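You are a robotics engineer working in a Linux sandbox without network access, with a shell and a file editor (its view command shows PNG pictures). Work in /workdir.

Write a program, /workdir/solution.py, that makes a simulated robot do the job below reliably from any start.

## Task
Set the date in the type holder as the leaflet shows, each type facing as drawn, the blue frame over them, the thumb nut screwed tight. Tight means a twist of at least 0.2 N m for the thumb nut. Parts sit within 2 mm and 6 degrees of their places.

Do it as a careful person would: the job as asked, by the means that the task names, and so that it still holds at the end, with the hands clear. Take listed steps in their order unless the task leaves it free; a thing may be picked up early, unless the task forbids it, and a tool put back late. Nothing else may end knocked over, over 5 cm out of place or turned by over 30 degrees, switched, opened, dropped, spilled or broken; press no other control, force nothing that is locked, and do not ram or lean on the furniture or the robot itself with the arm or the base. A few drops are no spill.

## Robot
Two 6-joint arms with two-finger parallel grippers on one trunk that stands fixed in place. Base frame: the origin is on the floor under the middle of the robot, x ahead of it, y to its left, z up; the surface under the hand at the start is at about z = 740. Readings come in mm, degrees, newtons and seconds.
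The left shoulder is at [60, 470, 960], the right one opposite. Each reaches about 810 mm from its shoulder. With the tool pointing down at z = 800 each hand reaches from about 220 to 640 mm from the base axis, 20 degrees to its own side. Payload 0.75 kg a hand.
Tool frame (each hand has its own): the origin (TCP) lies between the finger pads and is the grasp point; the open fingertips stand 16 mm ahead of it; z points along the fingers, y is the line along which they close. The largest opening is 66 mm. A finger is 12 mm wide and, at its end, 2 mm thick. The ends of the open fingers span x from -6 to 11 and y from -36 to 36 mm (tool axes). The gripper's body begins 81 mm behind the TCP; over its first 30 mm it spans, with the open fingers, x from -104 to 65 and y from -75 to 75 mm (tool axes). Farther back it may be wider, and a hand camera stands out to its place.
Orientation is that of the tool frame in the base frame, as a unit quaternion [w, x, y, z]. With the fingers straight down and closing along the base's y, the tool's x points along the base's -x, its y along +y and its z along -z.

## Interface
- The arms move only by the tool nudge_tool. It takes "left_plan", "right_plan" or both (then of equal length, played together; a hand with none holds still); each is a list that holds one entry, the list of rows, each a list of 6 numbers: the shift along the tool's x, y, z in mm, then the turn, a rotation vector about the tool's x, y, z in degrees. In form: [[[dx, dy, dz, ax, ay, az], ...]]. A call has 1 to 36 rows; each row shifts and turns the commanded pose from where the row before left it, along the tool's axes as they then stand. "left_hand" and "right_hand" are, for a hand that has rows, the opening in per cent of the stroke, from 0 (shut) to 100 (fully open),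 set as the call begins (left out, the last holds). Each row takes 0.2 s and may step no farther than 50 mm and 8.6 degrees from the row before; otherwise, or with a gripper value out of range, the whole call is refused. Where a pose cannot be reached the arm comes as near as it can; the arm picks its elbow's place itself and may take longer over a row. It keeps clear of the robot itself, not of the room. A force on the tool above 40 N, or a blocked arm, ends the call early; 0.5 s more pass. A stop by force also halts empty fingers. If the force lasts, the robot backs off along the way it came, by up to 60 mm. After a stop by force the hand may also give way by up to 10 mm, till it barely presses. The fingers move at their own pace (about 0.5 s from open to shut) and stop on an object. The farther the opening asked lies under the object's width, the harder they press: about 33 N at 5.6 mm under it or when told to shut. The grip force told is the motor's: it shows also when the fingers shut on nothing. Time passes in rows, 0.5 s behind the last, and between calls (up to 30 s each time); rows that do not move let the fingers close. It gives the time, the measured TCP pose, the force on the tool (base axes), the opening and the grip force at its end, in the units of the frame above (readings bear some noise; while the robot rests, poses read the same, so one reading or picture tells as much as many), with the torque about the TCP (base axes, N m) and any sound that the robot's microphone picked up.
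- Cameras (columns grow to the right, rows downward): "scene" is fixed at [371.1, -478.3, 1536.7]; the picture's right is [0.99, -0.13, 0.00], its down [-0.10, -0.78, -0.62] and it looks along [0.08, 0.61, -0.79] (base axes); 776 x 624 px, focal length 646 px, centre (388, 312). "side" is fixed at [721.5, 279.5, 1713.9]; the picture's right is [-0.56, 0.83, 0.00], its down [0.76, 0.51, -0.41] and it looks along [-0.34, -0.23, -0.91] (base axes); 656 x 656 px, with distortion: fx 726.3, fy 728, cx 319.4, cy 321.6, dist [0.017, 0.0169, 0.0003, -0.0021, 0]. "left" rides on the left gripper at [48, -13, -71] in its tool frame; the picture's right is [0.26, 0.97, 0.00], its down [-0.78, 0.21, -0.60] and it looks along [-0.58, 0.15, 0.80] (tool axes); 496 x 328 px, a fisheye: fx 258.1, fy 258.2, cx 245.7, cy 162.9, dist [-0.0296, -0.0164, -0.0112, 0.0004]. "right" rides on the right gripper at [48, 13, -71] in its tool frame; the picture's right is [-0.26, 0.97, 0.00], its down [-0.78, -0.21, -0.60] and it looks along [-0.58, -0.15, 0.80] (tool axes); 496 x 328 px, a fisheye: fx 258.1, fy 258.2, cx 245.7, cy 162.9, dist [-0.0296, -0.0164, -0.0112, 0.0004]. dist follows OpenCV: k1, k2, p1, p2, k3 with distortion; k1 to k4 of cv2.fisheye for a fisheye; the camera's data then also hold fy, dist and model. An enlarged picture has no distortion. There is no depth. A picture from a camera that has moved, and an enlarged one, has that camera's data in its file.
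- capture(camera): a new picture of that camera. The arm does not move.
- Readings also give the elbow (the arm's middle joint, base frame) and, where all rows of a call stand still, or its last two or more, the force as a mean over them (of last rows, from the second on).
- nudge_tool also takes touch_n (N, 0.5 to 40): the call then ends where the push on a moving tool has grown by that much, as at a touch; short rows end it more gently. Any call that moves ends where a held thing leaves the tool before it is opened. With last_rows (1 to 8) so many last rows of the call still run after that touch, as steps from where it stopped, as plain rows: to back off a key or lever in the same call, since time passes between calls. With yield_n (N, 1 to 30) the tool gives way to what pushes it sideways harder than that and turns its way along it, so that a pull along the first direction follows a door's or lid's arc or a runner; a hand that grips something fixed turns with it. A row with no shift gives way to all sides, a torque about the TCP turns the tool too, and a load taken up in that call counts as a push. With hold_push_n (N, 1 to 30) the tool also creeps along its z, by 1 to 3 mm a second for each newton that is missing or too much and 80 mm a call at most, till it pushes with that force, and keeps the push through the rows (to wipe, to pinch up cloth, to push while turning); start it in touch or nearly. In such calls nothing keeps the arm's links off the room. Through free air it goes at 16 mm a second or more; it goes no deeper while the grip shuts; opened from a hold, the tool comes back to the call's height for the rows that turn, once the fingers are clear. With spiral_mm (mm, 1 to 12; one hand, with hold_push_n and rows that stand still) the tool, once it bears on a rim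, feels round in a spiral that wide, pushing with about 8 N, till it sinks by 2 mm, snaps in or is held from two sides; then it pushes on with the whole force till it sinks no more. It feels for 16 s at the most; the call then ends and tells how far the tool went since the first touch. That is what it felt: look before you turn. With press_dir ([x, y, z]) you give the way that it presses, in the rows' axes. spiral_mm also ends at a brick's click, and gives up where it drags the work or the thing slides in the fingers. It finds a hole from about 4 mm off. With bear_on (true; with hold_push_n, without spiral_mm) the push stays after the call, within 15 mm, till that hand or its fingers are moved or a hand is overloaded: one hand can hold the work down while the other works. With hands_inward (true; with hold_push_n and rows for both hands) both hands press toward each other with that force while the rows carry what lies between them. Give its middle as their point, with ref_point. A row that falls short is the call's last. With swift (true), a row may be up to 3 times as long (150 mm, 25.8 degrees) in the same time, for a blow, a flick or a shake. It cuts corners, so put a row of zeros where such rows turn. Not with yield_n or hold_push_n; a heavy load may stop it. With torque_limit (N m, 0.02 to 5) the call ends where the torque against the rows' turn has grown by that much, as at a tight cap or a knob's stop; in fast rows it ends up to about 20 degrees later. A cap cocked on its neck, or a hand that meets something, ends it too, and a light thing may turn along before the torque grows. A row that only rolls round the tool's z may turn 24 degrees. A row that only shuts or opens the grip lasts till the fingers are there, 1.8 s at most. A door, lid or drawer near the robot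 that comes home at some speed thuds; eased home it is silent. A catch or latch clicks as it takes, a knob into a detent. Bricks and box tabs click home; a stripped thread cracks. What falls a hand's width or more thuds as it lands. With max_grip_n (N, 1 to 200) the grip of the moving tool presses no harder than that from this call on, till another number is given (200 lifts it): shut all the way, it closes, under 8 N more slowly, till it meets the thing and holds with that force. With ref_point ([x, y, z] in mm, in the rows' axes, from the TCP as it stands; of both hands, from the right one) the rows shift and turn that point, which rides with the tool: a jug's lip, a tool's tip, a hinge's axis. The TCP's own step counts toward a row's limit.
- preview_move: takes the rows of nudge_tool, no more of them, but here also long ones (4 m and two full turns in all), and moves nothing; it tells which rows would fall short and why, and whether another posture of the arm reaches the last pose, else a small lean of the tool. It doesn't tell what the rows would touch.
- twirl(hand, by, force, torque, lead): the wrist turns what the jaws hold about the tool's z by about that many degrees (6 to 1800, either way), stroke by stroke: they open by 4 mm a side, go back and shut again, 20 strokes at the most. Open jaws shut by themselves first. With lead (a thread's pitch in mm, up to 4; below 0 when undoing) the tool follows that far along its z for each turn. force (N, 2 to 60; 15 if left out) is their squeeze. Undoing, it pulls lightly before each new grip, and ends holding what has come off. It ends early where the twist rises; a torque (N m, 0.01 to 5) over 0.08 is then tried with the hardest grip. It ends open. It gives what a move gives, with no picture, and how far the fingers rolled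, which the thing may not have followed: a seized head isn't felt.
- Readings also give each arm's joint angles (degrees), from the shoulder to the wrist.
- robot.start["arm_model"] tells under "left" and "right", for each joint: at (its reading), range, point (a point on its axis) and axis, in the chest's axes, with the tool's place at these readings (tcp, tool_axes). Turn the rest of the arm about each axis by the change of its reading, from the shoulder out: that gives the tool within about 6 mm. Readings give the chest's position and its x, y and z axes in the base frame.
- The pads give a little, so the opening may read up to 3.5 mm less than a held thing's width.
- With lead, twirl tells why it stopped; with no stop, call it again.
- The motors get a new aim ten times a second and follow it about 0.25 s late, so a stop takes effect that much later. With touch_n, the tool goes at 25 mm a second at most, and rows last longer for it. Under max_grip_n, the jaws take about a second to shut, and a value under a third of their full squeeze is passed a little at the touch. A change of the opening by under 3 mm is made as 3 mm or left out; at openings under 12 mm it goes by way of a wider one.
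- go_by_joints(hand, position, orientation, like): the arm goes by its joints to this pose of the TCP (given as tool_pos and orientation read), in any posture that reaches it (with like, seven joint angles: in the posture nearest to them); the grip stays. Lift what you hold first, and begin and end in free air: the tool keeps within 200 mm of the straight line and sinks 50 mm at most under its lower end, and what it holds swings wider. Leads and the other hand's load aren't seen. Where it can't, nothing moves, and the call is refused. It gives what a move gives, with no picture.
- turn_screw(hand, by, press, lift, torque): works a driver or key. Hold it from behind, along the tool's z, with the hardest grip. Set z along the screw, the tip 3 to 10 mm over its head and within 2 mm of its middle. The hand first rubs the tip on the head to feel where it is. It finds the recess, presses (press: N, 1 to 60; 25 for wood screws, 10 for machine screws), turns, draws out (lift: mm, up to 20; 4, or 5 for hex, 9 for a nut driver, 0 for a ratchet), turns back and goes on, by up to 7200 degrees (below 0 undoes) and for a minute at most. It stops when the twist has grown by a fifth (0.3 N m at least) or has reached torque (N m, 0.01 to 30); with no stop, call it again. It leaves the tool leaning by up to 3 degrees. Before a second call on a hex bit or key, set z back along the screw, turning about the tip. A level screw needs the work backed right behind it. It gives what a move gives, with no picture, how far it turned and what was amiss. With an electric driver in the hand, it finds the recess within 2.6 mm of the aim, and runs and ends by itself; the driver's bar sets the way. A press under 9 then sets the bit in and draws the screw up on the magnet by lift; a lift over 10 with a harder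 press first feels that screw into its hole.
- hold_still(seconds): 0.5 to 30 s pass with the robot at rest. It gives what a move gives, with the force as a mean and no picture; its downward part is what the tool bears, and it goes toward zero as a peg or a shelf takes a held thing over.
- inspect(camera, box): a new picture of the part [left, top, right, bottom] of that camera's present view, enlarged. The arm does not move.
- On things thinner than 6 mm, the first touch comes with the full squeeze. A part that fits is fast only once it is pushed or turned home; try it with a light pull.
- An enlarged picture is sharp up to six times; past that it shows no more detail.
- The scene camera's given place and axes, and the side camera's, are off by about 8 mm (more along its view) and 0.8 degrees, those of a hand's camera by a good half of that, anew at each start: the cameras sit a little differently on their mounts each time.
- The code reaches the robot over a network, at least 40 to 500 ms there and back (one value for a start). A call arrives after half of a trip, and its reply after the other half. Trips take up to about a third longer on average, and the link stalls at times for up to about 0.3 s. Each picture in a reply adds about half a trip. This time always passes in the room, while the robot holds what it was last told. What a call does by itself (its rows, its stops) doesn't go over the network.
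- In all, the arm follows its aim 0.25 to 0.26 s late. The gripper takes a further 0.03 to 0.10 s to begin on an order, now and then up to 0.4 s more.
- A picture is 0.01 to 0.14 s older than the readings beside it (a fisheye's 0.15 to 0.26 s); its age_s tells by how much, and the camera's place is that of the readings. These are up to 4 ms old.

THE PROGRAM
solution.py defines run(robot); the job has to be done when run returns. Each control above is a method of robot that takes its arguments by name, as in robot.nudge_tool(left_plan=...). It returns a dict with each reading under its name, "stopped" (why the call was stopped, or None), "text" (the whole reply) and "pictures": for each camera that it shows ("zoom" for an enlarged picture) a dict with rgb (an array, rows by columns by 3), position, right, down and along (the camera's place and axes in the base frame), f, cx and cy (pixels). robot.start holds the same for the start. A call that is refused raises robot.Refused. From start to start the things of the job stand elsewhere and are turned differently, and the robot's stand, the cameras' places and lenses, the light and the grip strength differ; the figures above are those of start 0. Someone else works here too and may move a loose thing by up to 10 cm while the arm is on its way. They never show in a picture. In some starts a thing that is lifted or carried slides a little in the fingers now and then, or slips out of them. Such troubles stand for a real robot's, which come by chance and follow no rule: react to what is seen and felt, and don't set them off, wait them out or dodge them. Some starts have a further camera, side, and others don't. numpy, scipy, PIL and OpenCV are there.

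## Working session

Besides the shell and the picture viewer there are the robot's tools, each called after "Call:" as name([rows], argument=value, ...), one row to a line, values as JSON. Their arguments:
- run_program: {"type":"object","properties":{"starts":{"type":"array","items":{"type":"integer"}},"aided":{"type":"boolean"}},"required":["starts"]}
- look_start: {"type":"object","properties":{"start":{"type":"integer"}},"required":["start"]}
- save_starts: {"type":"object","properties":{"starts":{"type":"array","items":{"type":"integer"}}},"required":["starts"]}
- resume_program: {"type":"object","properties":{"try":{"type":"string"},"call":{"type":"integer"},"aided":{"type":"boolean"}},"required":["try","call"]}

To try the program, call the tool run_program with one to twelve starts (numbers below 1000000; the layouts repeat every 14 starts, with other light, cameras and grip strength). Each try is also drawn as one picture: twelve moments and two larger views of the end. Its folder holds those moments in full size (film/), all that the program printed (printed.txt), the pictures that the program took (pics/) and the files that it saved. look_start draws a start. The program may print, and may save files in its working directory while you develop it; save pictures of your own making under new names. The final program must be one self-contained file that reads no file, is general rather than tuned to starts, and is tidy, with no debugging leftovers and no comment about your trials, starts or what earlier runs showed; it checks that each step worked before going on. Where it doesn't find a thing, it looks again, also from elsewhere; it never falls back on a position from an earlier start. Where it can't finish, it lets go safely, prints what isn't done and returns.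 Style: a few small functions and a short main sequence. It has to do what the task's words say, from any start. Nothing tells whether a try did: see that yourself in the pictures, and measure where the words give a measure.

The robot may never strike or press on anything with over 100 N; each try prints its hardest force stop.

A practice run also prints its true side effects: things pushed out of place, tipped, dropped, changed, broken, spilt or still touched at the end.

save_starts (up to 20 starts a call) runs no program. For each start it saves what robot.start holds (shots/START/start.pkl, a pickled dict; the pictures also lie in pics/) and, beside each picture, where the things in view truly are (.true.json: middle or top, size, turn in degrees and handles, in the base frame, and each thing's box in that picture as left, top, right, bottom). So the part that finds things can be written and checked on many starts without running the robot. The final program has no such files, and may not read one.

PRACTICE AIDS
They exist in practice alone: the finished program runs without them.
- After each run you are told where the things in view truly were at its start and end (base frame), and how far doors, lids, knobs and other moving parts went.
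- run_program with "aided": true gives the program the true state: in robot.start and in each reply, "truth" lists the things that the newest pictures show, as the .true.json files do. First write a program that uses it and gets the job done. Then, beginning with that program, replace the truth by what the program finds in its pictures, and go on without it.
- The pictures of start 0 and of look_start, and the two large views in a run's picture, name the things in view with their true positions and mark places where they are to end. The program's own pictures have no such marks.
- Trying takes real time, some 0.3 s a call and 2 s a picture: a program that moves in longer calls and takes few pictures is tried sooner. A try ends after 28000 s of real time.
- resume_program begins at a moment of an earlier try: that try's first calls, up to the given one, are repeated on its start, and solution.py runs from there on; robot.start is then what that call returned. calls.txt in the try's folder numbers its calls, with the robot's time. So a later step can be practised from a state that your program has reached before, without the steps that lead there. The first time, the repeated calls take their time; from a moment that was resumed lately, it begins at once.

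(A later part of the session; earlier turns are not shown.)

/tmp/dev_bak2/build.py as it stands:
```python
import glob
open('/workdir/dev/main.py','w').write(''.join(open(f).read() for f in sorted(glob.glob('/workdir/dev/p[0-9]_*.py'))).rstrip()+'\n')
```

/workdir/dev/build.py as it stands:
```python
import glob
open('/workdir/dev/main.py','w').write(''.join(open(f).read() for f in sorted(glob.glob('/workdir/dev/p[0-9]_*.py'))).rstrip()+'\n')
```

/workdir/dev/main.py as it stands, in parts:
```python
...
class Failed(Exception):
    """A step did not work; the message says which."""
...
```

```bash
cd /workdir/dev; grep -n "slid_down" p7_main.py; wc -l p*.py; cat p7_main.py
```

```text
103:        slid_down = arm.origin[2, 3] - holder.pose[2, 3] < NUT_SEAT + 3
104:        table.nut_top = -UP if slid_down else UP
105:        raise Failed("the nut does not take the thread" + slid_down * ", so it is turned over")
  319 p1_geom.py
  206 p2_vision.py
  256 p3_arm.py
  230 p4_survey.py
  217 p5_plan.py
  277 p6_work.py
  157 p7_main.py
   10 percept.py
 1672 total
# ---------------------------------------------------------------- the job

def candidates(table):
    """The loose parts that the next step may use, sure ones if there are any. A fallen type may prove to be one."""
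    parts = table.all(table.step.shape)
    parts = ([part for part in parts if part.glyph == table.step.glyph]
             or [part for part in parts if not part.glyph and part.pose[2, 2] < 0.9])
    return [part for part in parts if not part.doubted] or parts


def views(table):
    """Where to look from: near the doubted parts and the clues, near the holder, and then all over the table."""
    parts = sorted(table.all(table.step.shape), key=lambda part: not part.glyph)
    clues = sorted(table.clues, key=lambda point: norm(point[:2] - (400, 0)))[:2]
    unknown = [Thing(UNKNOWN, shift(x, y, TABLE)) for x, y, _ in clues]
    points = [part.middle for part in parts if part.doubted] + clues
    for point in points + [thing.middle for thing in table.all(assembly(table.done))]:
        yield from cheapest(viewpoint(arm, point, np.zeros(3), table.things + unknown) for arm in table.arms)[:1]
    for x, y in ((420, -260), (420, 260), (400, -40), (300, -380), (300, 120)):
        yield Plan(table.arms[y < 0], None, shift(x, y, TABLE + 200) @ turn(y=180), 0)


def look_around(table):
    """Looks with the hands' cameras till the holder and the next part are known for sure."""
    for view in views(table):
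        if table.holder and not all(part.doubted for part in candidates(table)):
            break
        view.arm.grip(STROKE)
        view.arm.travel(view.target, table.things)
        note("LOOK", view.arm.side, as_vector(view.target))
        table.search(view.arm.side, view.arm.look(), [view.arm.fingers])
        view.arm.park(table.things)
    if not (table.holder and candidates(table)):
        raise Failed("a part was not found")


def look_over(table):
    """Brings what is known of the table, and each arm's bearing, up to date."""
    table.survey()
    if not table.holder:
        look_around(table)
    for arm in 2 * table.arms:
        if table.holder and (arm.landmark is None or apart(arm.landmark, table.holder.pose)[0] > 15):
            take_bearing(arm, table.holder, table.besides(table.holder))
            table.survey()
    look_around(table)


def stagings(table, part, ways_in, ways_out):
    """The ways to set a part down better, cheapest first: upright, else on a side, else as it lies but with more room."""
    def plans(lies, goals=None):
        return cheapest(staging_plan(part, ways_in, turning(table.arms, shape, lie, goals) if goals else onward,
                                     table.besides(part), spots, lie) for lie in lies)
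    shape, spots, onward = part.shape, table.free_spots(), ways_out[:12] + from_above(table.arms, part.shape)
    if shape is FRAME or part.pose[2, 2] > 0.9:
        return plans([np.eye(4)])
    return (plans(STANDING[shape]) or plans(LYING[shape], STANDING[shape])
            or plans([resting(shape, levelled(part.pose, part.middle))], LYING[shape]))


def next_move(table):
    """The next move, its thing and its plan: to fit the part, else to set it down better, else to drag the holder."""
    step, holder, arms, moves = table.step, table.holder, table.arms, []
    for part in candidates(table):
        ways_in, ways_out = takes(arms, part, table.besides(part)), fittings(arms, step, holder, table.besides(part))
        if ways_out and step.shape is NUT and sits(part, holder.pose @ step.seat):
            return tighten, part, ways_out[0]
        moves += [(plan.price, fit, part, plan) for plan in direct_plans(ways_in, ways_out) if part.glyph == step.glyph]
        if ways_in and ways_out and all(price > 100 for price, *_ in moves):
            moves += [(plan.price + 40, set_down, part, plan) for plan in stagings(table, part, ways_in, ways_out)]
    if moves:
        return min(moves, key=lambda move: move[0])[1:]
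    if any(takes(arms, part, [thing for thing in table.besides(part) if thing is not holder]) for part in candidates(table)):
        next_arms = {way.arm for way in ways_in if step.shape is FRAME} or arms
        if plan := drag_plan(arms, holder, STEPS[table.done:], next_arms, table.besides(holder)):
            return drag, holder, plan
    raise Failed("there is no way to reach the part and its seat")


def advance(table):
    """Looks at the table and makes one move toward the next step."""
    look_over(table)
    holder, step = table.holder, table.step
    for part in candidates(table):
        if step.shape is not NUT and part.glyph == step.glyph and sits(part, holder.pose @ step.seat):
            return table.tick_off(part)
    move, thing, plan = next_move(table)
    note("MOVE", table.done, move.__name__, thing.shape, thing.glyph, thing.middle, plan.arm.side, plan.price, lean(thing.pose @ plan.grasp.tool), plan.grasp.width, as_vector(plan.target))
    arm = plan.arm
    others = table.things = table.besides(thing)
    if move is drag:
        return drag(arm, holder, plan, others)
    if move is not tighten:
        fetch(arm, thing, plan, others)
        if move is set_down:
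            set_down(arm, plan.target, others)
            table.nut_top = plan.target[:3, 2] if step.shape is NUT else UP
            return
        fit(arm, holder, plan.target, others)
    if step.shape is not NUT:
        check_seat(arm, holder, step)
    elif not tighten(arm, holder, plan, others):
        slid_down = arm.origin[2, 3] - holder.pose[2, 3] < NUT_SEAT + 3
        table.nut_top = -UP if slid_down else UP
        raise Failed("the nut does not take the thread" + slid_down * ", so it is turned over")
    table.tick_off(thing)


def withdraw(arm, table):
    """Sets down what the hand still holds, frees the fingers and parks the arm."""
    if arm.load:
        arm.relax()
    if arm.load and arm.gap > 6:
        lift(arm)
        way = Plan(arm, Grasp(inv(arm.load.pose), arm.gap, arm.gap + 15, 0), None, 0)
        load = Thing(arm.load.shape, arm.pose @ arm.load.pose)
        plan = staging_plan(load, [way], from_above(table.arms, load.shape), table.things, table.free_spots())
        set_down(arm, plan.target if plan else arm.origin, table.things)
    arm.load = None
    if arm.reply[arm.side + "_grip_force"] > 5:
        let_go(arm, 14)
    if arm.pose[2, 3] < TABLE + 95:
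        arm.glide(shift(z=TABLE + 100 - arm.pose[2, 3]) @ arm.pose)
    if not arm.calibrated:
        arm.grip(STROKE)
        arm.calibrate()
    arm.park(table.things)


def attempt(table, action):
    """Does something and tells whether it went well. If not, all that was known is checked again later."""
    try:
        action(table)
        return True
    except (Failed, table.robot.Refused, ValueError, IndexError) as trouble:
        note("FAILED", str(trouble))
        print(f"Setback: {trouble}.")
        table.view, table.wary = None, True
        for arm in table.arms:
            if not arm.parked:
                arm.forget()
        return False


def clear_hands(table):
    for arm in table.arms:
        if not arm.parked:
            withdraw(arm, table)


def run(robot):
    table, tries = Table(robot), collections.Counter()
    while any(attempt(table, clear_hands) for _ in range(4)) and table.done < len(STEPS) and tries[table.done] < 16:
        tries[table.done] += 1
        attempt(table, advance)
    left = [step.name for step in STEPS[table.done:]]
    print("Not done: " + ", ".join(left) if left else "The date is set, the frame is on and the nut is tight.")
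```

```bash
cd /workdir/dev; cat flip_test.py; cat wrapper_solution.py; cat final.py
```

```text
import sys,os;sys.path.insert(0,"/workdir/dev")
from wrap import *
def run(robot):
    table=Table(Spy(robot));clear_hands(table);look_over(table)
    nut=table.all(NUT)[0];others=table.besides(nut)
    EDGE=shift(z=13.5)@turn(x=90)@shift(z=-6);FLIP=shift(z=12)@turn(x=180)
    for lie in (EDGE,FLIP):
        gs=[g._replace(tool=lie@g.tool) for g in GRASPS[NUT] if lie is FLIP and lean(lie@g.tool)<31 or lean(FLIP@g.tool)<51 and lean(lie@g.tool)<51]
        onward=[Plan(a,g,None,0) for a in table.arms for g in gs]
        ways=[w for w in takes(table.arms,nut,others) if abs((lie@w.grasp.tool)[2,1])<.1]
        plan=staging_plan(nut,ways,onward,others,table.free_spots(),lie)
        print(plan.arm.side,round(plan.price),as_vector(plan.target),lean(nut.pose@plan.grasp.tool),lean(plan.target@plan.grasp.tool))
        fetch(plan.arm,nut,plan,others);set_down(plan.arm,plan.target,others);nut.pose=plan.target
        plan.arm.look(nut.middle,40)
        clear_hands(table)
    table.things=others;tries=collections.Counter()
    while any(attempt(table, clear_hands) for _ in range(4)) and table.done < len(STEPS) and tries[table.done] < 16:
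        tries[table.done] += 1
        attempt(table, advance)
    print('done',table.done)
import sys;sys.path.insert(0,'/workdir/dev')
from wrap import *
def run(robot):
    main.run(Spy(robot))
"""writes the self-contained solution: main.py without the notes"""
import re,subprocess
subprocess.run(['python3','/workdir/dev/build.py'])
s=''.join(l for l in open('/workdir/dev/main.py') if not re.match(r'\s*note\(',l))
assert 'note(' not in s
compile(s,'s','exec');open('/workdir/solution.py','w').write(s)
```

```bash
cd /workdir/dev; python3 - <<'E'
s=open('p7_main.py').read()
old='''        raise Failed("the nut does not take the thread" + slid_down * ", so it is turned over")
'''
new='''        raise Failed("the nut is upside down" if slid_down else "the nut does not take the thread")
'''
assert old in s
open('p7_main.py','w').write(s.replace(old,new))
E
python3 build.py; cat p6_work.py; cmp flip_test.py ../solution.py && echo same
```

```text
# ---------------------------------------------------------------- handling the parts

def take_bearing(arm, holder, others):
    """Finds how far the tool's true pose is from its reading, by a good look at the holder."""
    point, arm.landmark = carry(holder.pose, [(0, 0, 20)])[0], holder.pose
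    if view := viewpoint(arm, point, holder.pose[:3, 0], others + [holder]):
        arm.grip(STROKE)
        arm.travel(view.target, others + [holder])
        picture = arm.look(point, 150)
        pose, found = locate(picture, holder.shape, holder.pose, 45, [arm.fingers, *others])
        if found > 0.7:
            arm.register(pose, holder.pose)
        note("sight", holder.shape, found, arm, picture, pose, [arm.fingers, *others])
        note("BEARING", arm.side, found, view.price, lean(view.target), norm(view.target[:3, 3] - point), arm.offset, as_vector(arm.twist)[3:])
        arm.park(others + [holder])


def spot(picture, thing, span, blockers):
    """Finds a thing near its pose, as locate does. One that stood level still does, unless the picture says otherwise."""
    pose, found = thing.pose, 0.0
    if abs(thing.pose[2, 2]) > 0.99:
        pose, found = locate(picture, thing.shape, levelled(thing.pose, thing.middle), span, blockers, LEVEL)
    if found < 0.85 and thing.shape in (TYPE, FRAME, NUT):
        tilted = locate(picture, thing.shape, thing.pose, span, blockers)
        pose, found = tilted if tilted[1] > found + 0.08 else (pose, found)
    return pose, found


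def sight(arm, thing, others, span, point, radius):
    """Finds a resting thing, and the load, in the hand camera's picture of what lies within a radius of a point."""
    picture = arm.look(point, radius)
    blockers = [arm.fingers] + ([find_load(arm, picture)] if arm.load else []) + others
    pose, found = spot(picture, thing, span, blockers)
    note("sight", thing.shape, found, arm, picture, pose, blockers, thing.pose)
    if found < 0.6 or apart(pose, thing.pose)[1] > 20 or abs(Thing(thing.shape, pose).middle - thing.middle)[2] > 22:
        raise Failed("a part is not where it was")
    if thing.glyph and span > 5:
        glyph, upright = read_glyph(picture, pose, blockers)
        if glyph and (glyph != thing.glyph or apart(upright, pose)[1] > 90):
            raise Failed("a type is not the one expected")
    thing.pose = pose
    return picture


def find_load(arm, picture):
    """Measures how the load lies in the fingers; returns it with its pose in the room."""
    shape, expected = arm.load.shape, arm.pose @ arm.load.pose
    pose, found = fit_edges(picture, shape, expected, [arm.fingers], 7, LEVEL if shape is NUT else FREE)
    if found < (0.7 if shape is NUT else 0.8):
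        poses = [arm.pose @ shift(z=8) @ turn(y=a) @ shift(z=d - 8) @ arm.load.pose for a in range(-24, 25, 6) for d in (-4, 0, 4)]
        starts, shrink = slide_onto_edges(picture, shape, poses, 8, [arm.fingers], 4)
        slipped = [fit_edges(picture, shape, start, [arm.fingers], 3 * shrink + 2) for start in starts]
        pose, found = max([fit for fit in slipped if fit[1] > found + 0.06], key=lambda fit: fit[1], default=(pose, found))
    note("load", shape, found, arm, picture, pose, [arm.fingers])
    if found < 0.55:
        raise Failed("the part is not in the fingers as it should be")
    arm.load.pose = inv(arm.pose) @ pose
    return Thing(shape, pose)


def take(arm, thing, plan, others):
    """Brings the open fingers round a thing, looking at it on the way, and shuts them."""
    def tool(back):
        return thing.pose @ plan.grasp.approach @ shift(z=-back)

    def look(span, margin):
        sight(arm, thing, others, span, tool(-10)[:3, 3], min(thing.shape.radius, 70) + margin)
    planned = thing.middle
    arm.grip(plan.grasp.opening + 8)
    arm.travel(shift(z=15) @ tool(STAND_OFF), others + [thing])
    look(30, 35)
    if norm(thing.middle - planned) > 22 and strain(arm, tool(0)) + crowding(tool(0), plan.grasp.opening, others) == np.inf:
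        raise Failed("a part has been moved")
    arm.glide(tool(26))
    look(7, 10)
    arm.grip(plan.grasp.opening)
    arm.settle(tool(22), 1.5)
    arm.glide(tool(3), 5)
    look(4, 8)
    arm.settle(tool(0), 0.8, tries=5)
    if apart(arm.pose, tool(0))[0] > 9:
        raise Failed("the hand did not get to the part")
    arm.grip(0)
    note("grip", arm.gap, plan.grasp.width, as_vector(inv(tool(0)) @ arm.pose))
    if not plan.grasp.width - 2.5 < arm.gap < plan.grasp.opening - 12:
        raise Failed("the fingers did not close on the part as planned")
    seen, centred = inv(arm.pose) @ thing.pose, inv(plan.grasp.tool)
    return Thing(thing.shape, placed(centred, seen[:3, 3] * [1, 0, 1] + centred[:3, 3] * [0, 1, 0]), thing.glyph)


def fetch(arm, thing, plan, others):
    arm.setbacks[id(plan.grasp)] += 1
    arm.load, arm.origin = take(arm, thing, plan, others), thing.pose
    arm.setbacks[id(plan.grasp)] -= 1
    lift(arm)


def lift(arm):
    """Raises the load to the height at which it is carried."""
    lowest = carry(arm.pose @ arm.load.pose, arm.load.shape.corners)[:, 2].min()
    arm.glide(shift(z=max(TABLE + CARRY - lowest, 5)) @ arm.pose)


def lower(arm, pose):
    """Lowers the load slowly toward a pose; returns where its origin came to rest."""
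    path = between(arm.pose, pose @ inv(arm.load.pose), int(apart(arm.pose @ arm.load.pose, pose)[0] / 2.5) + 1)
    arm.follow([arm.joints_for(tool) for tool in path[1:]], learn=False)
    return (arm.pose @ arm.load.pose)[:3, 3]


def let_go(arm, extra):
    """Opens the fingers a little and draws them back."""
    arm.relax()
    arm.grip(arm.gap + extra)
    arm.load = None
    arm.glide(arm.pose @ shift(z=-30), 6)


def set_down(arm, pose, others):
    """Carries the load to a pose on the table and leaves it there."""
    arm.travel(shift(z=CARRY) @ pose @ inv(arm.load.pose), others)
    with contextlib.suppress(Failed):
        find_load(arm, arm.look(carry(arm.pose, [(0, 0, 14)])[0], min(arm.load.shape.radius, 70) + 8))
    arm.settle(shift(z=18) @ pose @ inv(arm.load.pose), 2.0, tries=3)
    for depth in (7, 14, 21, 28):
        above = lower(arm, shift(z=-depth) @ pose)[2] - pose[2, 3]
        note("set down", depth, above)
        if above > 4.5 - depth:
            break
    if above > 14:
        raise Failed("the part did not come down on the table")
    let_go(arm, 15)


def hover(arm, holder, seat, height, within):
    """Steers the load, by sight, to a height above its seat in the holder."""
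    near = False
    for _ in range(5):
        arm.settle(holder.pose @ shift(z=height) @ seat @ inv(arm.load.pose), within, arm.load.pose[:3, 3], 5)
        if near:
            return
        sight_seat(arm, holder, seat, height, 4)
        distance, angle = apart(holder.pose @ shift(z=height) @ seat, arm.pose @ arm.load.pose)
        near = distance < 4 * within + 1 and angle < 2 * within + 1
        note("hover", height, as_vector(inv(holder.pose @ shift(z=height) @ seat) @ arm.pose @ arm.load.pose))
    raise Failed("the hand did not come to rest over the holder")


def sight_seat(arm, holder, seat, height, span):
    point = (holder.pose @ seat)[:3, 3] + UP * (10 + height / 2)
    sight(arm, holder, [], span, point, (75 if arm.load.shape is FRAME else 46) + span)


def press_home(arm, seat):
    """Lowers the load into its seat step by step; if it catches, the hand feels round once. Tells whether it got there."""
    height, felt = (arm.pose @ arm.load.pose)[2, 3] - seat[2, 3], False
    for _ in range(9):
        before, height = height, lower(arm, shift(z=max(height - 7.5, -5)) @ seat)[2] - seat[2, 3]
        caught = height > before - 2.5
        note("press", height, as_vector(inv(seat) @ arm.pose @ arm.load.pose))
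        if height < (1 if not caught else 2.2 if arm.load.shape is NUT else 4):
            return True
        if caught and felt:
            break
        if caught:
            arm.feel_round()
            x, y, z = (arm.pose @ arm.load.pose)[:3, 3]
            seat, height, felt = placed(seat, (x, y, seat[2, 3])), z - seat[2, 3], True
    return False


def fit(arm, holder, seat, others):
    """Carries the load to the holder, lowers it into its seat and lets go."""
    shape = arm.load.shape
    entry = {TYPE: 14, FRAME: 21, NUT: 8}[shape]
    arm.travel(holder.pose @ shift(z=entry + 30) @ seat @ inv(arm.load.pose), others)
    sight_seat(arm, holder, seat, entry + 22, 30)
    hover(arm, holder, seat, entry + 22, 1.3)
    for _ in range(3):
        hover(arm, holder, seat, entry, 0.7)
        if press_home(arm, holder.pose @ seat):
            break
        arm.glide(holder.pose @ shift(z=entry + 3) @ seat @ inv(arm.load.pose), 4)
    else:
        raise Failed("the part did not go into its seat")
    if shape is NUT:
        arm.screw()
    let_go(arm, 9)


def check_seat(arm, holder, step):
    """Looks whether the part that was just let go sits in its seat."""
    shape, seat = step.shape, step.seat
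    part = Thing(shape, holder.pose @ seat)
    picture = sight(arm, holder, [part], 6, part.middle, 85 if shape is FRAME else 50)
    part.pose, found = spot(picture, Thing(shape, holder.pose @ seat), 3, [arm.fingers, holder])
    note("sight", part.shape, found, arm, picture, part.pose, [arm.fingers, holder], holder.pose @ seat)
    if found < 0.5 or not sits(part, holder.pose @ seat):
        raise Failed("the part does not sit in its seat")


def sits(part, seat):
    """Whether a part is in its seat. The nut may be anywhere along the stud."""
    aside, above, angle = {TYPE: (3, 4.5, 6), FRAME: (3, 4.5, 2), NUT: (15, 14, 30)}[part.shape]
    miss = part.middle - Thing(part.shape, seat).middle
    turned = min(apart(part.pose @ twin, seat)[1] for twin in part.shape.twins)
    return norm(miss[:2]) < aside and abs(miss[2]) < above and turned < angle


def drag(arm, holder, plan, others):
    """Slides the holder over the table to another place."""
    take(arm, holder, plan, others)
    distance, angle = apart(holder.pose, plan.target)
    path = between(holder.pose, plan.target, int(max(distance / 5, angle / 2)) + 1) @ inv(holder.pose) @ arm.pose
    arm.haul(path[1:])
    note("dragged", apart(arm.pose, path[-1]))
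    let_go(arm, 18)


def grip_nut(arm, nut):
    """Winds the open hand back and grips the nut on the stud, centred and square to its lobes."""
    arm.follow(list(np.linspace(arm.q, [*arm.q[:5], -145], 5)[1:]), learn=False)
    picture = arm.look(nut.middle, 28)
    pose, found = locate(picture, NUT, nut.pose, 8, [arm.fingers], LEVEL)
    note("sight", NUT, found, arm, picture, pose, [arm.fingers], nut.pose)
    if found < 0.5:
        raise Failed("the nut is not on the stud")
    nut.pose = levelled(pose, pose[:3, 3])
    tools = [nut.pose @ twin @ GRASPS[NUT][0].tool for twin in NUT.twins]
    arm.settle(min(tools, key=lambda tool: apart(tool, arm.pose)[1]), 0.7, tries=5)
    arm.grip(0)
    if not 24 < arm.gap < 29:
        raise Failed("the fingers did not close on the nut")


def nip_up(arm, nut):
    """Grips the nut afresh and turns it by small steps till it is tight or the fingers ride over its lobes. Returns the twist."""
    friction = arm.roll()
    grip_nut(arm, nut)
    twists, gaps = [0], [arm.gap]
    while len(twists) < 15 and max(twists) < TIGHT and gaps[-1] < min(gaps) + 0.6:
        twists.append(arm.roll() - friction)
        gaps.append(arm.gap)
    note("nip", friction, np.round(twists, 2).tolist(), gaps, arm.reply[arm.side + "_grip_force"])
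    arm.grip(41)
    return max(twists)


def tighten(arm, holder, plan, others):
    """Runs the nut down stroke by stroke till it is snug, then nips it up. Tells whether it did.

    A nut that only ever spins is left in the fingers, to be taken off again.
    """
    def look(span, radius):
        point = carry(holder.pose, [(STUD_X / 2, 0, FRAME_SEAT)])[0]
        sight(arm, holder, [Thing(NUT, holder.pose @ plan.target)], span, point, radius)
    tool = plan.target @ plan.grasp.tool
    arm.grip(41)
    arm.travel(holder.pose @ shift(z=STAND_OFF + 15) @ tool, others)
    look(30, 110)
    arm.settle(holder.pose @ shift(z=20) @ tool, 1.5)
    look(7, 80)
    nut, snug = Thing(NUT, holder.pose @ plan.target), []
    for _ in range(14):
        grip_nut(arm, nut)
        snug.append(arm.screw())
        note("stroke", nut.pose[2, 3] - holder.pose[2, 3] - NUT_SEAT, snug[-1], arm.gap, arm.q[5], arm.reading[:3, 3], arm.reply[arm.side + "_contact_force"])
        arm.grip(41)
        if snug[-1] and nip_up(arm, nut) > ENOUGH and nut.pose[2, 3] - holder.pose[2, 3] < NUT_SEAT + 4.5:
            return True
    if any(snug):
        raise Failed("the nut did not get tight")
    grip_nut(arm, nut)
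    arm.load, arm.origin = Thing(NUT, inv(arm.pose) @ nut.pose), nut.pose
    return False


same
```

```bash
cd /workdir/dev; cat p4_survey.py p5_plan.py
```

```text
# ---------------------------------------------------------------- finding the things on the table

GRID = np.array([[(x, y, TABLE) for y in range(-480, 481, 10)] for x in range(200, 701, 10)], float)
NEAR = 330.0  # a camera nearer than this sees a part well


def table_colour(view):
    rgb, pixels = view.rgb.astype(np.float32), view.pixels(GRID[8:-8, 8:-8])
    rgb = sample(rgb, pixels)[view.shows(pixels)] if view.shows(pixels).sum() > 50 else rgb.reshape(-1, 3)
    return np.median(rgb[rgb.sum(1) >= np.percentile(rgb.sum(1), 60)], axis=0)


def colours(picture, table):
    """Masks for the colours of the job's things, judged against the table's own. Grey is colder than a shadow."""
    rgb = cv2.GaussianBlur(picture.rgb.astype(np.float32), (0, 0), 0.7)
    red, green, blue = np.moveaxis(np.log((rgb + 8) / (table + 8)), 2, 0)
    a, b = red - green, green - blue
    return {"table": (np.abs(a) < 0.06) & (np.abs(b - 0.02) < 0.09) & (green > -0.55),
            "brass": (b > 0.17) & (b > 2 * a + 0.07) & (a > -0.1) & (green > -1),
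            "wood": (a > 0.09) & (a < 0.27) & (b > 0.03) & (b < 2 * a),
            "red": (a > 0.3) & (b < 0.35),
            "blue": (b < -0.3) & (a < -0.1),
            "grey": (green < np.where(b < -0.06, -0.15, -0.7)) & (np.abs(a) < 0.2) & (np.abs(b + 0.1) < 0.2)}


def silhouette(picture, things, grow):
    """The pixels that the things cover, and those within so many more."""
    mask = np.zeros(picture.rgb.shape[:2], np.uint8)
    for thing in things:
        for solid in thing.shape.solids:
            cv2.fillConvexPoly(mask, cv2.convexHull(picture.pixels(carry(thing.pose, solid)).round().astype(np.int32)), 1)
    return cv2.dilate(mask, np.ones((2 * grow + 1, 2 * grow + 1), np.uint8)) > 0


def patches(picture, mask, across, screens):
    """The patches of a mask that are so many mm across and lie on the open table, with their middles, largest first."""
    solid = cv2.morphologyEx(mask.astype(np.uint8), cv2.MORPH_OPEN, np.ones((3, 3)))
    _, labels, stats, middles = cv2.connectedComponentsWithStats(solid)
    for k in 1 + np.argsort(-stats[1:, 4]):
        point = picture.on_level(middles[k], TABLE + 13)
        size, screened = stats[k, 4] ** 0.5 / picture.scale(point), any(s.hides(point[None], picture.eye)[0] for s in screens)
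        if 215 < point[0] < 800 and abs(point[1]) < REACH_Y + 70 and across[0] < size < across[1] and not screened:
            yield labels == k, middles[k]


def meeting_point(picture, pixel, supports):
    """Where the line of sight through a pixel comes near one of the supports, or else the table."""
    points = np.linspace(picture.on_level(pixel, TABLE + 55), picture.on_level(pixel, TABLE + 13), 22)
    near = [thing.shape.distance(carry(inv(thing.pose), points)) < 7 for thing in supports]
    return points[np.any([*near, np.arange(22) == 21], axis=0).argmax()]


def attitudes(yaws, tilts=(np.eye(4),)):
    return [turn(z=yaw) @ tilt for yaw in yaws for tilt in tilts]


class Kind(NamedTuple):
    """How a kind of thing is found."""
    shape: Shape
    colour: str
    across: tuple  # the least and the most that its patch of that colour measures
    anchor: tuple  # the point of the shape at the patch's middle
    ways: list  # the ways in which it may lie, the usual ones first


FALLEN = [turn(**{axis: angle}) for axis in "xy" for angle in (25, 45, 65, 90, 105, 180, -25, -45, -65, -90, -105)]
PROPPED = [turn(x=x) @ turn(y=y) for x in (0, 20, -20, 40, -40) for y in (0, 9, -9) if x or y]
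FLAT = attitudes(range(0, 180, 2))
KINDS = [Kind(HOLDER, "red", (15, 45), (-140, 0, 13), [attitudes(range(0, 360, 2))]),
         Kind(FRAME, "blue", (35, 110), (0, 0, 0), [FLAT, attitudes(range(0, 180, 4), PROPPED)]),
         Kind(BOARD, "wood", (70, 180), (0, 0, 8), [FLAT]),
         Kind(REST, "wood", (60, 125), (0, 0, 8), [FLAT]),
         Kind(TYPE, "brass", (13, 60), (0, 0, 14), [attitudes(range(0, 180, 8)), attitudes(range(0, 180, 12), FALLEN)]),
         Kind(NUT, "grey", (12, 34), (0, 0, 7), [attitudes((0, 10, 20)), attitudes(range(0, 360, 15), FALLEN[:4])])]


def examine(picture, mask, kind, point, blockers):
    """The thing of that kind near a point in an enlarged picture, if there is one. It should fill its patch of colour."""
    mm, merit, best = picture.scale(point), 0.6, None
    for ways in kind.ways:
        poses = shift(*point) @ np.array(ways) @ shift(*-np.array(kind.anchor))
        for pose, found in fits(picture, kind.shape, poses, 22, blockers, 5 + len(ways) // 30):
            glyph, pose = read_glyph(picture, pose, blockers) if kind.shape is TYPE else (None, pose)
            thing = Thing(kind.shape, pose, glyph)
            inner, outer = (silhouette(picture, [thing], int(width * mm)) for width in (1, 7))
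            spill = (mask & outer & ~inner).sum() / (inner.sum() + 1)
            filled = kind.shape is not NUT or (mask & inner).sum() > 0.5 * inner.sum()
            shown = len(outline(picture, kind.shape, pose, blockers)[0]) > 0.4 * len(outline(picture, kind.shape, pose)[0])
            if filled and shown and found > 0.55 and found - spill + 0.3 * bool(glyph) > merit:
                merit, best = found - spill + 0.3 * bool(glyph), thing
        if merit > (0.95 if kind.shape is TYPE else 0.7):
            break
    note("examine", kind.shape, merit, best and best.glyph, picture, best and best.pose, blockers)
    return best


def ground(thing, eye, supports):
    """Squares a thing up with the table and slides it along the line of sight till it rests.

    Tells whether that is about where its size in the picture puts it. From near, the size is the better guide.
    """
    level, way, distance = levelled(thing.pose, thing.middle), unit(thing.middle - eye), norm(thing.middle - eye)
    thing.pose = level if apart(level, thing.pose)[1] < 9 else thing.pose
    drop = (TABLE - carry(thing.pose, thing.shape.points)[:, 2].min()) / min(way[2], -0.05)
    poses = np.array([shift(*way * (drop - back)) @ thing.pose for back in range(80)])
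    free = clearance(thing.shape, shift(z=-6.5) @ poses, supports, 0) > -4
    back = min(np.flatnonzero(np.diff(np.r_[0, free]) > 0), key=lambda back: abs(drop - back), default=0)
    thing.pose = poses[int(np.clip(drop, 0, 79)) if distance < NEAR and abs(drop - back) > 12 else back]
    return abs(drop - back) < 25 + 0.1 * distance


def same(old, new):
    """Whether two findings are of one thing."""
    alike = old.doubted or old.glyph and old.glyph == new.glyph
    return old.shape is new.shape and (new.shape is not TYPE or norm(old.middle - new.middle) < (35 if alike else 14))


class Table:
    """The arms, what is known of the things on the table, and how many of the steps are done."""

    def __init__(self, robot):
        self.robot, self.arms = robot, [Arm(robot, side) for side in SHOULDER]
        self.things, self.done = [], 0
        self.view = None  # the scene camera's picture at the last survey
        self.clues = []  # where that picture has the next part's colour but no part was made out
        self.wary = False  # whether something has gone wrong in this step
        self.nut_top = UP  # which way the nut's top is taken to face, as its two faces look alike

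    def all(self, *shapes):
        return [thing for thing in self.things if thing.shape in shapes]

    def besides(self, thing):
        return [other for other in self.things if other is not thing]

    @property
    def step(self):
        return STEPS[self.done]

    @property
    def holder(self):
        return next(iter(self.all(assembly(self.done))), None)

    @property
    def seated(self):
        return [Thing(step.shape, self.holder.pose @ step.seat) for step in STEPS[:self.done] if self.holder]

    def tick_off(self, part):
        """Counts a step as done. The holder, which now has the part in it, is to be found anew."""
        self.things = [thing for thing in self.besides(part) if thing is not self.holder]
        self.done, self.wary = self.done + 1, False
        for arm in self.arms:
            arm.setbacks.clear()

    def capture(self):
        return Picture(self.robot.capture(camera="scene")["pictures"]["scene"])

    def survey(self):
        """Keeps the things that look the same as before to the scene camera, and finds the others."""
        before, self.view = self.view, self.capture()
        changed = norm(self.view.tone - (before or self.view).tone) > 25
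        self.things = [thing for thing in self.things if before and changed[silhouette(self.view, [thing], 1)].sum()
                       <= 0.03 * silhouette(self.view, [thing], 1).sum()]
        if not self.all(LEAFLET):
            self.find_leaflet()
        self.clues = self.search("scene", self.view)

    def find_leaflet(self):
        places = itertools.product(range(680, 900, 50), range(-250, 251, 50), range(-120, -59, 4))
        poses = [shift(x, y, TABLE) @ turn(z=yaw) for x, y, yaw in places]
        pose, found = fits(self.view, LEAFLET, poses, 40, keep=8, grain=3.5)[0]
        note("examine", LEAFLET, found, None, self.view, pose, [])
        if found > 0.7 and ground(leaflet := Thing(LEAFLET, pose), self.view.eye, []):
            self.things.append(leaflet)

    def search(self, camera, view, fingers=()):
        """Looks closely at each patch of a picture that may be a thing not yet known. Returns the clues that are left."""
        table, clues, bases = table_colour(view), [], (BOARD, REST, FRAME, assembly(self.done))
        masks = colours(view, table)
        for kind in KINDS:
            kind = kind._replace(shape=bases[-1]) if kind.shape is HOLDER else kind
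            known = [thing for thing in self.things if not (fingers and thing.doubted)]
            wanted = kind.shape is TYPE or all(thing.shape is not kind.shape for thing in known + self.seated)
            beneath = bases if kind.shape in (TYPE, FRAME, self.step.shape) else bases[:2] if kind.shape is NUT else ()
            supports = [thing for thing in known if thing.shape in beneath]
            covers = [thing for thing in [*known, *self.seated, *fingers] if thing.shape not in (*beneath, LEAFLET)]
            mask = cv2.morphologyEx(masks[kind.colour].astype(np.uint8), cv2.MORPH_CLOSE, np.ones((3, 3))) > 0
            mask &= ~silhouette(view, fingers if kind.shape is FRAME else covers, 3)
            while wanted and (patch := next(patches(view, mask, kind.across, self.all(LEAFLET)), None)):
                region, point = patch[0], meeting_point(view, patch[1], supports)
                picture = enlarge(self.robot, camera, view, point, norm(kind.shape.corners - kind.anchor).max() + 26)
                unknown = colours(picture, table)[kind.colour] & ~silhouette(picture, covers, 6)
                thing = examine(picture, unknown, kind, point, [*known, *fingers])
                if thing and (region & silhouette(view, [thing], 2)).sum() > 0.25 * region.sum():
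                    region = silhouette(view, [thing], 3)
                    if self.admit(thing, view, masks["wood"], supports):
                        known, covers, wanted = known + [thing], covers + [thing], kind.shape is TYPE
                elif kind.shape is self.step.shape:
                    clues.append(point)
                mask &= ~region
        return clues

    def admit(self, thing, view, wood, supports):
        """Puts a thing that was seen on the list, unless it is known for sure already or can't be there."""
        on_wood = thing.shape is FRAME and thing.pose[2, 2] > 0.98 and wood[silhouette(view, [thing], 8)].mean() > 0.05
        if on_wood and not self.all(REST) and ground(rest := Thing(REST, thing.pose @ shift(z=-16)), view.eye, []):
            self.things.append(rest)
            thing.pose = rest.pose @ shift(z=16)
        elif not ground(thing, view.eye, supports):
            return False
        twins = [old for old in self.things + self.seated if same(old, thing)]
        if not all(old.doubted for old in twins):
            return False
        if thing.shape is NUT and thing.pose[:3, 2] @ self.nut_top < -0.3:
            thing.pose = thing.pose @ about(NUT.middle, turn(x=180))
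        unread = thing.shape is TYPE and not thing.glyph
        sought = (thing.shape, thing.glyph) == (self.step.shape, self.step.glyph)
        thing.doubted = (unread or sought and self.wary) and norm(thing.middle - view.eye) > NEAR
        self.things = [old for old in self.things if old not in twins] + [thing]
        return True

    def free_spots(self):
        """Places where the scene camera now sees bare table, each with a price for how narrow it is."""
        view = self.capture()
        pixels, mask = view.pixels(GRID), colours(view, table_colour(view))["table"] & ~silhouette(view, self.all(LEAFLET), 3)
        bare = (sample(cv2.blur(mask.astype(np.float32), (5, 5)), pixels) > 0.6) & view.shows(pixels)
        room = 10 * cv2.distanceTransform(np.pad(bare, 1).astype(np.uint8), cv2.DIST_L2, 5)[1:-1, 1:-1]
        spots = np.dstack([GRID[..., :2], 0.5 * np.maximum(65 - room, 0) + 0.2 * np.maximum(330 - GRID[..., 0], 0)])
        return spots[1::2, ::2][((room > 32) & (GRID[..., 0] > 265))[1::2, ::2]]


# ---------------------------------------------------------------- grasps and plans

class Grasp(NamedTuple):
    tool: np.ndarray  # the tool's pose in the frame of the held thing
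    width: float
    opening: int
    price: float
    skew: float = 0.0  # how far the closing fingers turn the thing

    @property
    def approach(self):
        return turn(z=self.skew) @ self.tool


class Plan(NamedTuple):
    arm: Arm
    grasp: Grasp
    target: np.ndarray
    price: float


def grasps_at(point, yaws, tilts, depth, width, price=0, skew=0, cant=0):
    """Grasps whose fingertips reach a depth past a point, tilted about the line along which they close.

    For the sake of reach they may also be skewed about the upright or canted toward one finger.
    """
    return [Grasp(shift(*point) @ turn(z=yaw) @ turn(y=180 + tilt) @ turn(x=cant) @ shift(-1, 0, depth - TIP),
                  width, round(width + 15 + abs(skew) / 3.5), price, skew) for yaw in yaws for tilt in tilts]


def resting(shape, attitude):
    """A part that is turned so, with its middle over the origin and its lowest corner level with it."""
    x, y, _ = carry(attitude, [shape.middle])[0]
    return shift(-x, -y, -carry(attitude, shape.corners)[:, 2].min()) @ attitude


def type_grasps():
    """By the head, by the flat sides, skewed for far places, and by the foot or end to end for a fallen type."""
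    grasps = grasps_at((0, 0, 23), (0, 180), UPRIGHT, 5.3, 19.3) + grasps_at((0, 0, 23), (0, 180), LEANING, 2, 19.3)
    grasps += grasps_at((0, 0, 16), (90, 270), UPRIGHT + LEANING + UPTURNED, 3, 15.4, 2)
    for skew, (yaw, width) in itertools.product((13, -13, 27, -27), ((0, 19.3), (90, 15.1))):
        grasps += grasps_at((0, 0, 23.5), (yaw, yaw + 180), (40, -40, 50, -50), 6, width, 30 + abs(skew), skew)
    grasps += grasps_at((0, 0, 7), (0, 180), UPTURNED, 2, 27.4, 10)
    for lie in LYING[TYPE][:4]:
        grasps += [g._replace(tool=inv(lie) @ g.tool) for g in grasps_at(lie[:3, 3] * UP, (0, 180), (0, 25, -25), 3, 29.5, 40)]
    return grasps


def frame_grasps():
    """Across the frame, or by one bar if it lies askew. The fingertips come down to its underside."""
    grasps = []
    for x, tilt, cant in itertools.product((0, 15, -15, 30, -30), (*UPRIGHT, 30, -30), (0, 2.5, -2.5)):
        height = 5 * np.sin(np.radians(abs(tilt))) + 21 * np.sin(np.radians(abs(cant)))
        grasps += grasps_at((x, 0, height), (0, 180), [tilt], 0, 41.4, abs(x) + abs(tilt) / 2 + 6 * abs(cant), cant=cant)
    for x, y, tilt in itertools.product((0, 25, -25), (16, -16), (0, 15, -15, 30, -30)):
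        grasps += grasps_at((x, y, 5 * np.sin(np.radians(abs(tilt)))), (0, 180), [tilt], 0, 9.5, 40 + abs(x) + abs(tilt) / 2)
    return grasps


UPRIGHT, LEANING, UPTURNED = ([s * tilt for tilt in range(least, most + 1, 10) for s in (1, -1)[:1 + bool(tilt)]]
                              for least, most in ((0, 20), (30, 70), (80, 150)))
# How parts may be let go on a side, and upright. A type may also be tipped so little that it rights itself.
LYING = {TYPE: [resting(TYPE, turn(x=x) @ turn(z=z)) for x in (90, 110) for z in (90, 270, 0, 180)],
         NUT: [resting(NUT, turn(x=90) @ twin) for twin in NUT.twins]}
STANDING = {TYPE: [resting(TYPE, turn(*way)) for way in ((0, 0), (0, 17), (0, -17), (25, 0), (-25, 0))], NUT: [np.eye(4)]}
GRASPS = {
    TYPE: type_grasps(),
    FRAME: frame_grasps(),
    NUT: grasps_at((0, 0, 6), range(0, 360, 30), UPRIGHT + LEANING + UPTURNED, 2.5, 27),
    HOLDER: [grasp for x in (0, 30, -30, 60, -60, 90, -90)
             for grasp in grasps_at((x, 0, 12), (0, 180), range(-50, 51, 10), 3, 47.6, abs(x) / 3)],
}
VIEWS = np.array([turn(z=yaw) @ turn(y=180 + tilt) @ shift(back / 5, 0, -back)
                  for yaw in range(0, 360, 15) for tilt in (0, 20, -20, 40, -40) for back in (110, 160, 220, 300)])
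CARRY, STAND_OFF = 62.0, 55.0  # how high things are carried; from how far the hand first looks at them


def lean(tools):
    return np.degrees(np.arccos(np.clip(-tools[..., 2, 2], -1, 1)))


def strain(arm, tools, least=8):
    """A price for holding the tool at each pose and just above it; infinite with less than the least leeway."""
    read = arm.as_read(tools)
    spare = np.minimum(leeway(arm.side, read), leeway(arm.side, shift(z=CARRY) @ read) + 6)
    price = 1.5 * np.maximum(24 - spare, 0) + 30 * np.maximum(8 - spare, 0) + 0.3 * lean(tools)
    return np.where((spare > least) & (lean(tools) < 56), price, np.inf)


def crowding(tool, gap, things):
    """A price for how near the open hand comes to things on its way in and out. It may only brush a small part."""
    hand, poses = hand_shape(round(gap)), np.array([tool @ shift(z=-back) for back in (0, 25, STAND_OFF)])
    large = clearance(hand, poses, [thing for thing in things if thing.shape not in (TYPE, NUT)]).min()
    room = min(large, clearance(hand, poses, [thing for thing in things if thing.shape in (TYPE, NUT)]).min())
    berth = clearance(hand, poses, [thing for thing in things if thing.shape is LEAFLET], 0).min()
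    return 4 * max(9 - room, 0) + 60 * max(2 - room, 0) + 30 - berth if large > 2 and room > -3 else np.inf


def cheapest(plans):
    return sorted((plan for plan in plans if plan and plan.price < np.inf), key=lambda plan: plan.price)


def viewpoint(arm, point, heading, things):
    """The best place to look at a point from, with the fingers to both sides of a heading."""
    tools = shift(*point) @ VIEWS
    prices = strain(arm, tools) + 0.2 * norm(VIEWS[:, :3, 3]) + 40 * np.abs(tools[:, :3, 1] @ heading)
    for k in np.argsort(prices)[:np.isfinite(prices).sum()]:
        if clearance(hand_shape(STROKE), tools[k:k + 1], things)[0] > 25:
            return Plan(arm, None, tools[k], prices[k])


def takes(arms, thing, others):
    """The ways to take a thing, cheapest first."""
    plans, grasps = [], GRASPS.get(thing.shape, GRASPS[HOLDER])
    tools = thing.pose @ np.array([grasp.approach for grasp in grasps])
    for arm in arms:
        for grasp, tool, price in zip(grasps, tools, strain(arm, tools, 0)):
            if price < np.inf:
                price += grasp.price + crowding(tool, grasp.opening, others) + 25 * arm.setbacks[id(grasp)]
                plans.append(Plan(arm, grasp, None, price))
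    return cheapest(plans)


def fittings(arms, step, holder, others):
    """The ways to fit a step's part, cheapest first. Their targets are in the holder's frame."""
    plans, seat, nut = [], holder.pose @ step.seat, step.shape is NUT
    if nut and rolling_room(seat[None], others)[0] < 3:
        return []
    for arm, grasp, twin in itertools.product(arms, GRASPS[step.shape], step.shape.twins):
        tool = seat @ twin @ grasp.tool
        if lean(tool) < (1 if nut else 21) and grasp.width > 18 and strain(arm, tool) < np.inf:
            price = strain(arm, tool) + 0.7 * lean(tool) + crowding(tool, grasp.width + 8, others)
            if nut:  # the camera should look along the holder, and the wrist have some way to roll
                price += 20 * (1 - tool[:3, 0] @ seat[:3, 0]) + max(arm.joints_for(tool)[5], 0) / 20
            plans.append(Plan(arm, grasp, step.seat @ twin, price))
    return cheapest(plans)


def rolling_room(seats, others):
    """How far the hand stays from the stand, and from near the leaflet, as it rolls right round over each seat."""
    tools = seats[:, None] @ np.array(attitudes(range(0, 360, 20))) @ GRASPS[NUT][0].tool
    leaflets = [Thing(LEAFLET, thing.pose @ shift(y=-10)) for thing in others if thing.shape is LEAFLET]
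    return clearance(hand_shape(40), tools.reshape(-1, 4, 4), leaflets, 0).reshape(len(seats), -1).min(1)


def direct_plans(ways_in, ways_out):
    """The ways to take a part and fit it with the same grasp."""
    return [b._replace(price=a.price + b.price) for a in ways_in for b in ways_out if a.arm is b.arm and a.grasp is b.grasp]


def staging_plan(thing, ways_in, onward, others, spots, lie=np.eye(4)):
    """The cheapest way to set a part down, lying so, on one of the free spots where one of the onward ways can take it."""
    ways_in = [way for way in ways_in if lean(lie @ way.grasp.tool) < 56][:40]
    if not (ways_in and onward and len(spots)):
        return None
    turns, best = np.array(attitudes(range(0, 360, 20))), Plan(None, None, None, np.inf)
    poses = (np.array([shift(x, y, TABLE) for x, y, _ in spots])[:, None] @ turns).reshape(-1, 4, 4)
    places = np.repeat(spots[:, 2] + 0.03 * norm(spots[:, :2] - thing.middle[:2]), len(turns)) + 0.6 * apart(lie, np.eye(4))[1]
    places[np.abs(carry(poses, thing.shape.corners)[..., 1]).max(1) > REACH_Y] = np.inf
    nexts = np.array([strain(way.arm, poses @ way.grasp.tool) + way.price + way.grasp.price for way in onward])
    prices = np.array([way.price + strain(way.arm, poses @ lie @ way.grasp.tool) for way in ways_in]) + places + nexts.min(0)
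    for i, k in zip(*np.unravel_index(np.argsort(prices, axis=None)[:400], prices.shape)):
        if prices[i, k] >= best.price - 3:
            break
        way, then, target = ways_in[i], onward[nexts[:, k].argmin()], poses[k] @ lie
        price = prices[i, k] + crowding(target @ way.grasp.tool, way.grasp.opening + 10, others)
        price += crowding(poses[k] @ then.grasp.tool, then.grasp.opening + 10, others)
        if price < best.price and clearance(thing.shape, target[None], others, 0)[0] > 12:
            best = way._replace(target=target, price=price)
    return best if best.arm else None


def from_above(arms, shape):
    """Plain ways to take a part up again. They are dear, since it may then have to be set down once more."""
    return [Plan(arm, GRASPS[shape][0], None, 150) for arm in arms]


def turning(arms, shape, lie, goals):
    """The ways to take a part that was let go lying so, such that it can be let go as one of the goals lies."""
    def serves(grasp):
        tools = shift(450, 0, TABLE) @ np.array(goals) @ grasp.tool
        return any(crowding(tool, grasp.opening, []) < np.inf for tool in tools if lean(tool) < 51)
    lie = resting(shape, levelled(lie, lie[:3, 3]))
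    grasps = [grasp for grasp in GRASPS[shape] if lean(lie @ grasp.tool) < 51 and not grasp.skew and serves(grasp)]
    return [Plan(arm, grasp._replace(tool=lie @ grasp.tool), None, 150) for arm in arms for grasp in grasps]


def between(A, B, steps):
    """Poses from A to B, both included, with the origin on a straight line."""
    twist = as_vector(B @ inv(A))[3:]
    return np.array([placed(turn(*twist * k) @ A, A[:3, 3] + (B - A)[:3, 3] * k) for k in np.linspace(0, 1, steps + 1)])


def drag_plan(arms, holder, steps, next_arms, others):
    """The cheapest way to drag the holder to where the next step can be done by its arms, best also the later ones."""
    moves = np.array(list(itertools.product(range(-195, 61, 15), range(-165, 166, 15), range(-60, 61, 12))))
    poses = np.array([placed(turn(z=a) @ holder.pose, holder.pose[:3, 3] + (x, y, 0)) for x, y, a in moves])
    prices = 0.12 * norm(moves[:, :2]) + 0.2 * np.abs(moves[:, 2])
    for k, step in enumerate(steps):
        tools = [poses @ step.seat @ turn(z=a) @ GRASPS[step.shape][0].tool for a in (0, 180)]
        price = np.min([strain(arm, tool) for arm in (arms if k else next_arms) for tool in tools], axis=0)
        prices += np.minimum(price, 40) if k else 2 * price
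    prices[(np.abs(carry(poses, HOLDER.corners)[..., 1]).max(1) > REACH_Y) | (norm(moves) < 25)] = np.inf
    ways, plans = takes(arms, holder, others)[:12], []
    berth = min(12, clearance(HOLDER, holder.pose[None], others, 0)[0] - 1)
    for k in np.argsort(prices)[:1500]:
        if prices[k] == np.inf or len(plans) > 40:
            break
        if min(clearance(HOLDER, poses[k:k + 1], others, 0)[0], rolling_room(poses[k:k + 1] @ STEPS[-1].seat, others)[0]) > 14:
            path = between(holder.pose, poses[k], 12)
            for way in ways if clearance(HOLDER, path, others, 0).min() > berth else ():
                tools = path @ way.grasp.tool
                price = strain(way.arm, tools).max() + max(crowding(tool, STROKE, others) for tool in tools[4::4])
                plans += cheapest([way._replace(target=poses[k], price=way.price + prices[k] + price)])
    return min(plans, key=lambda plan: plan.price, default=None)
```

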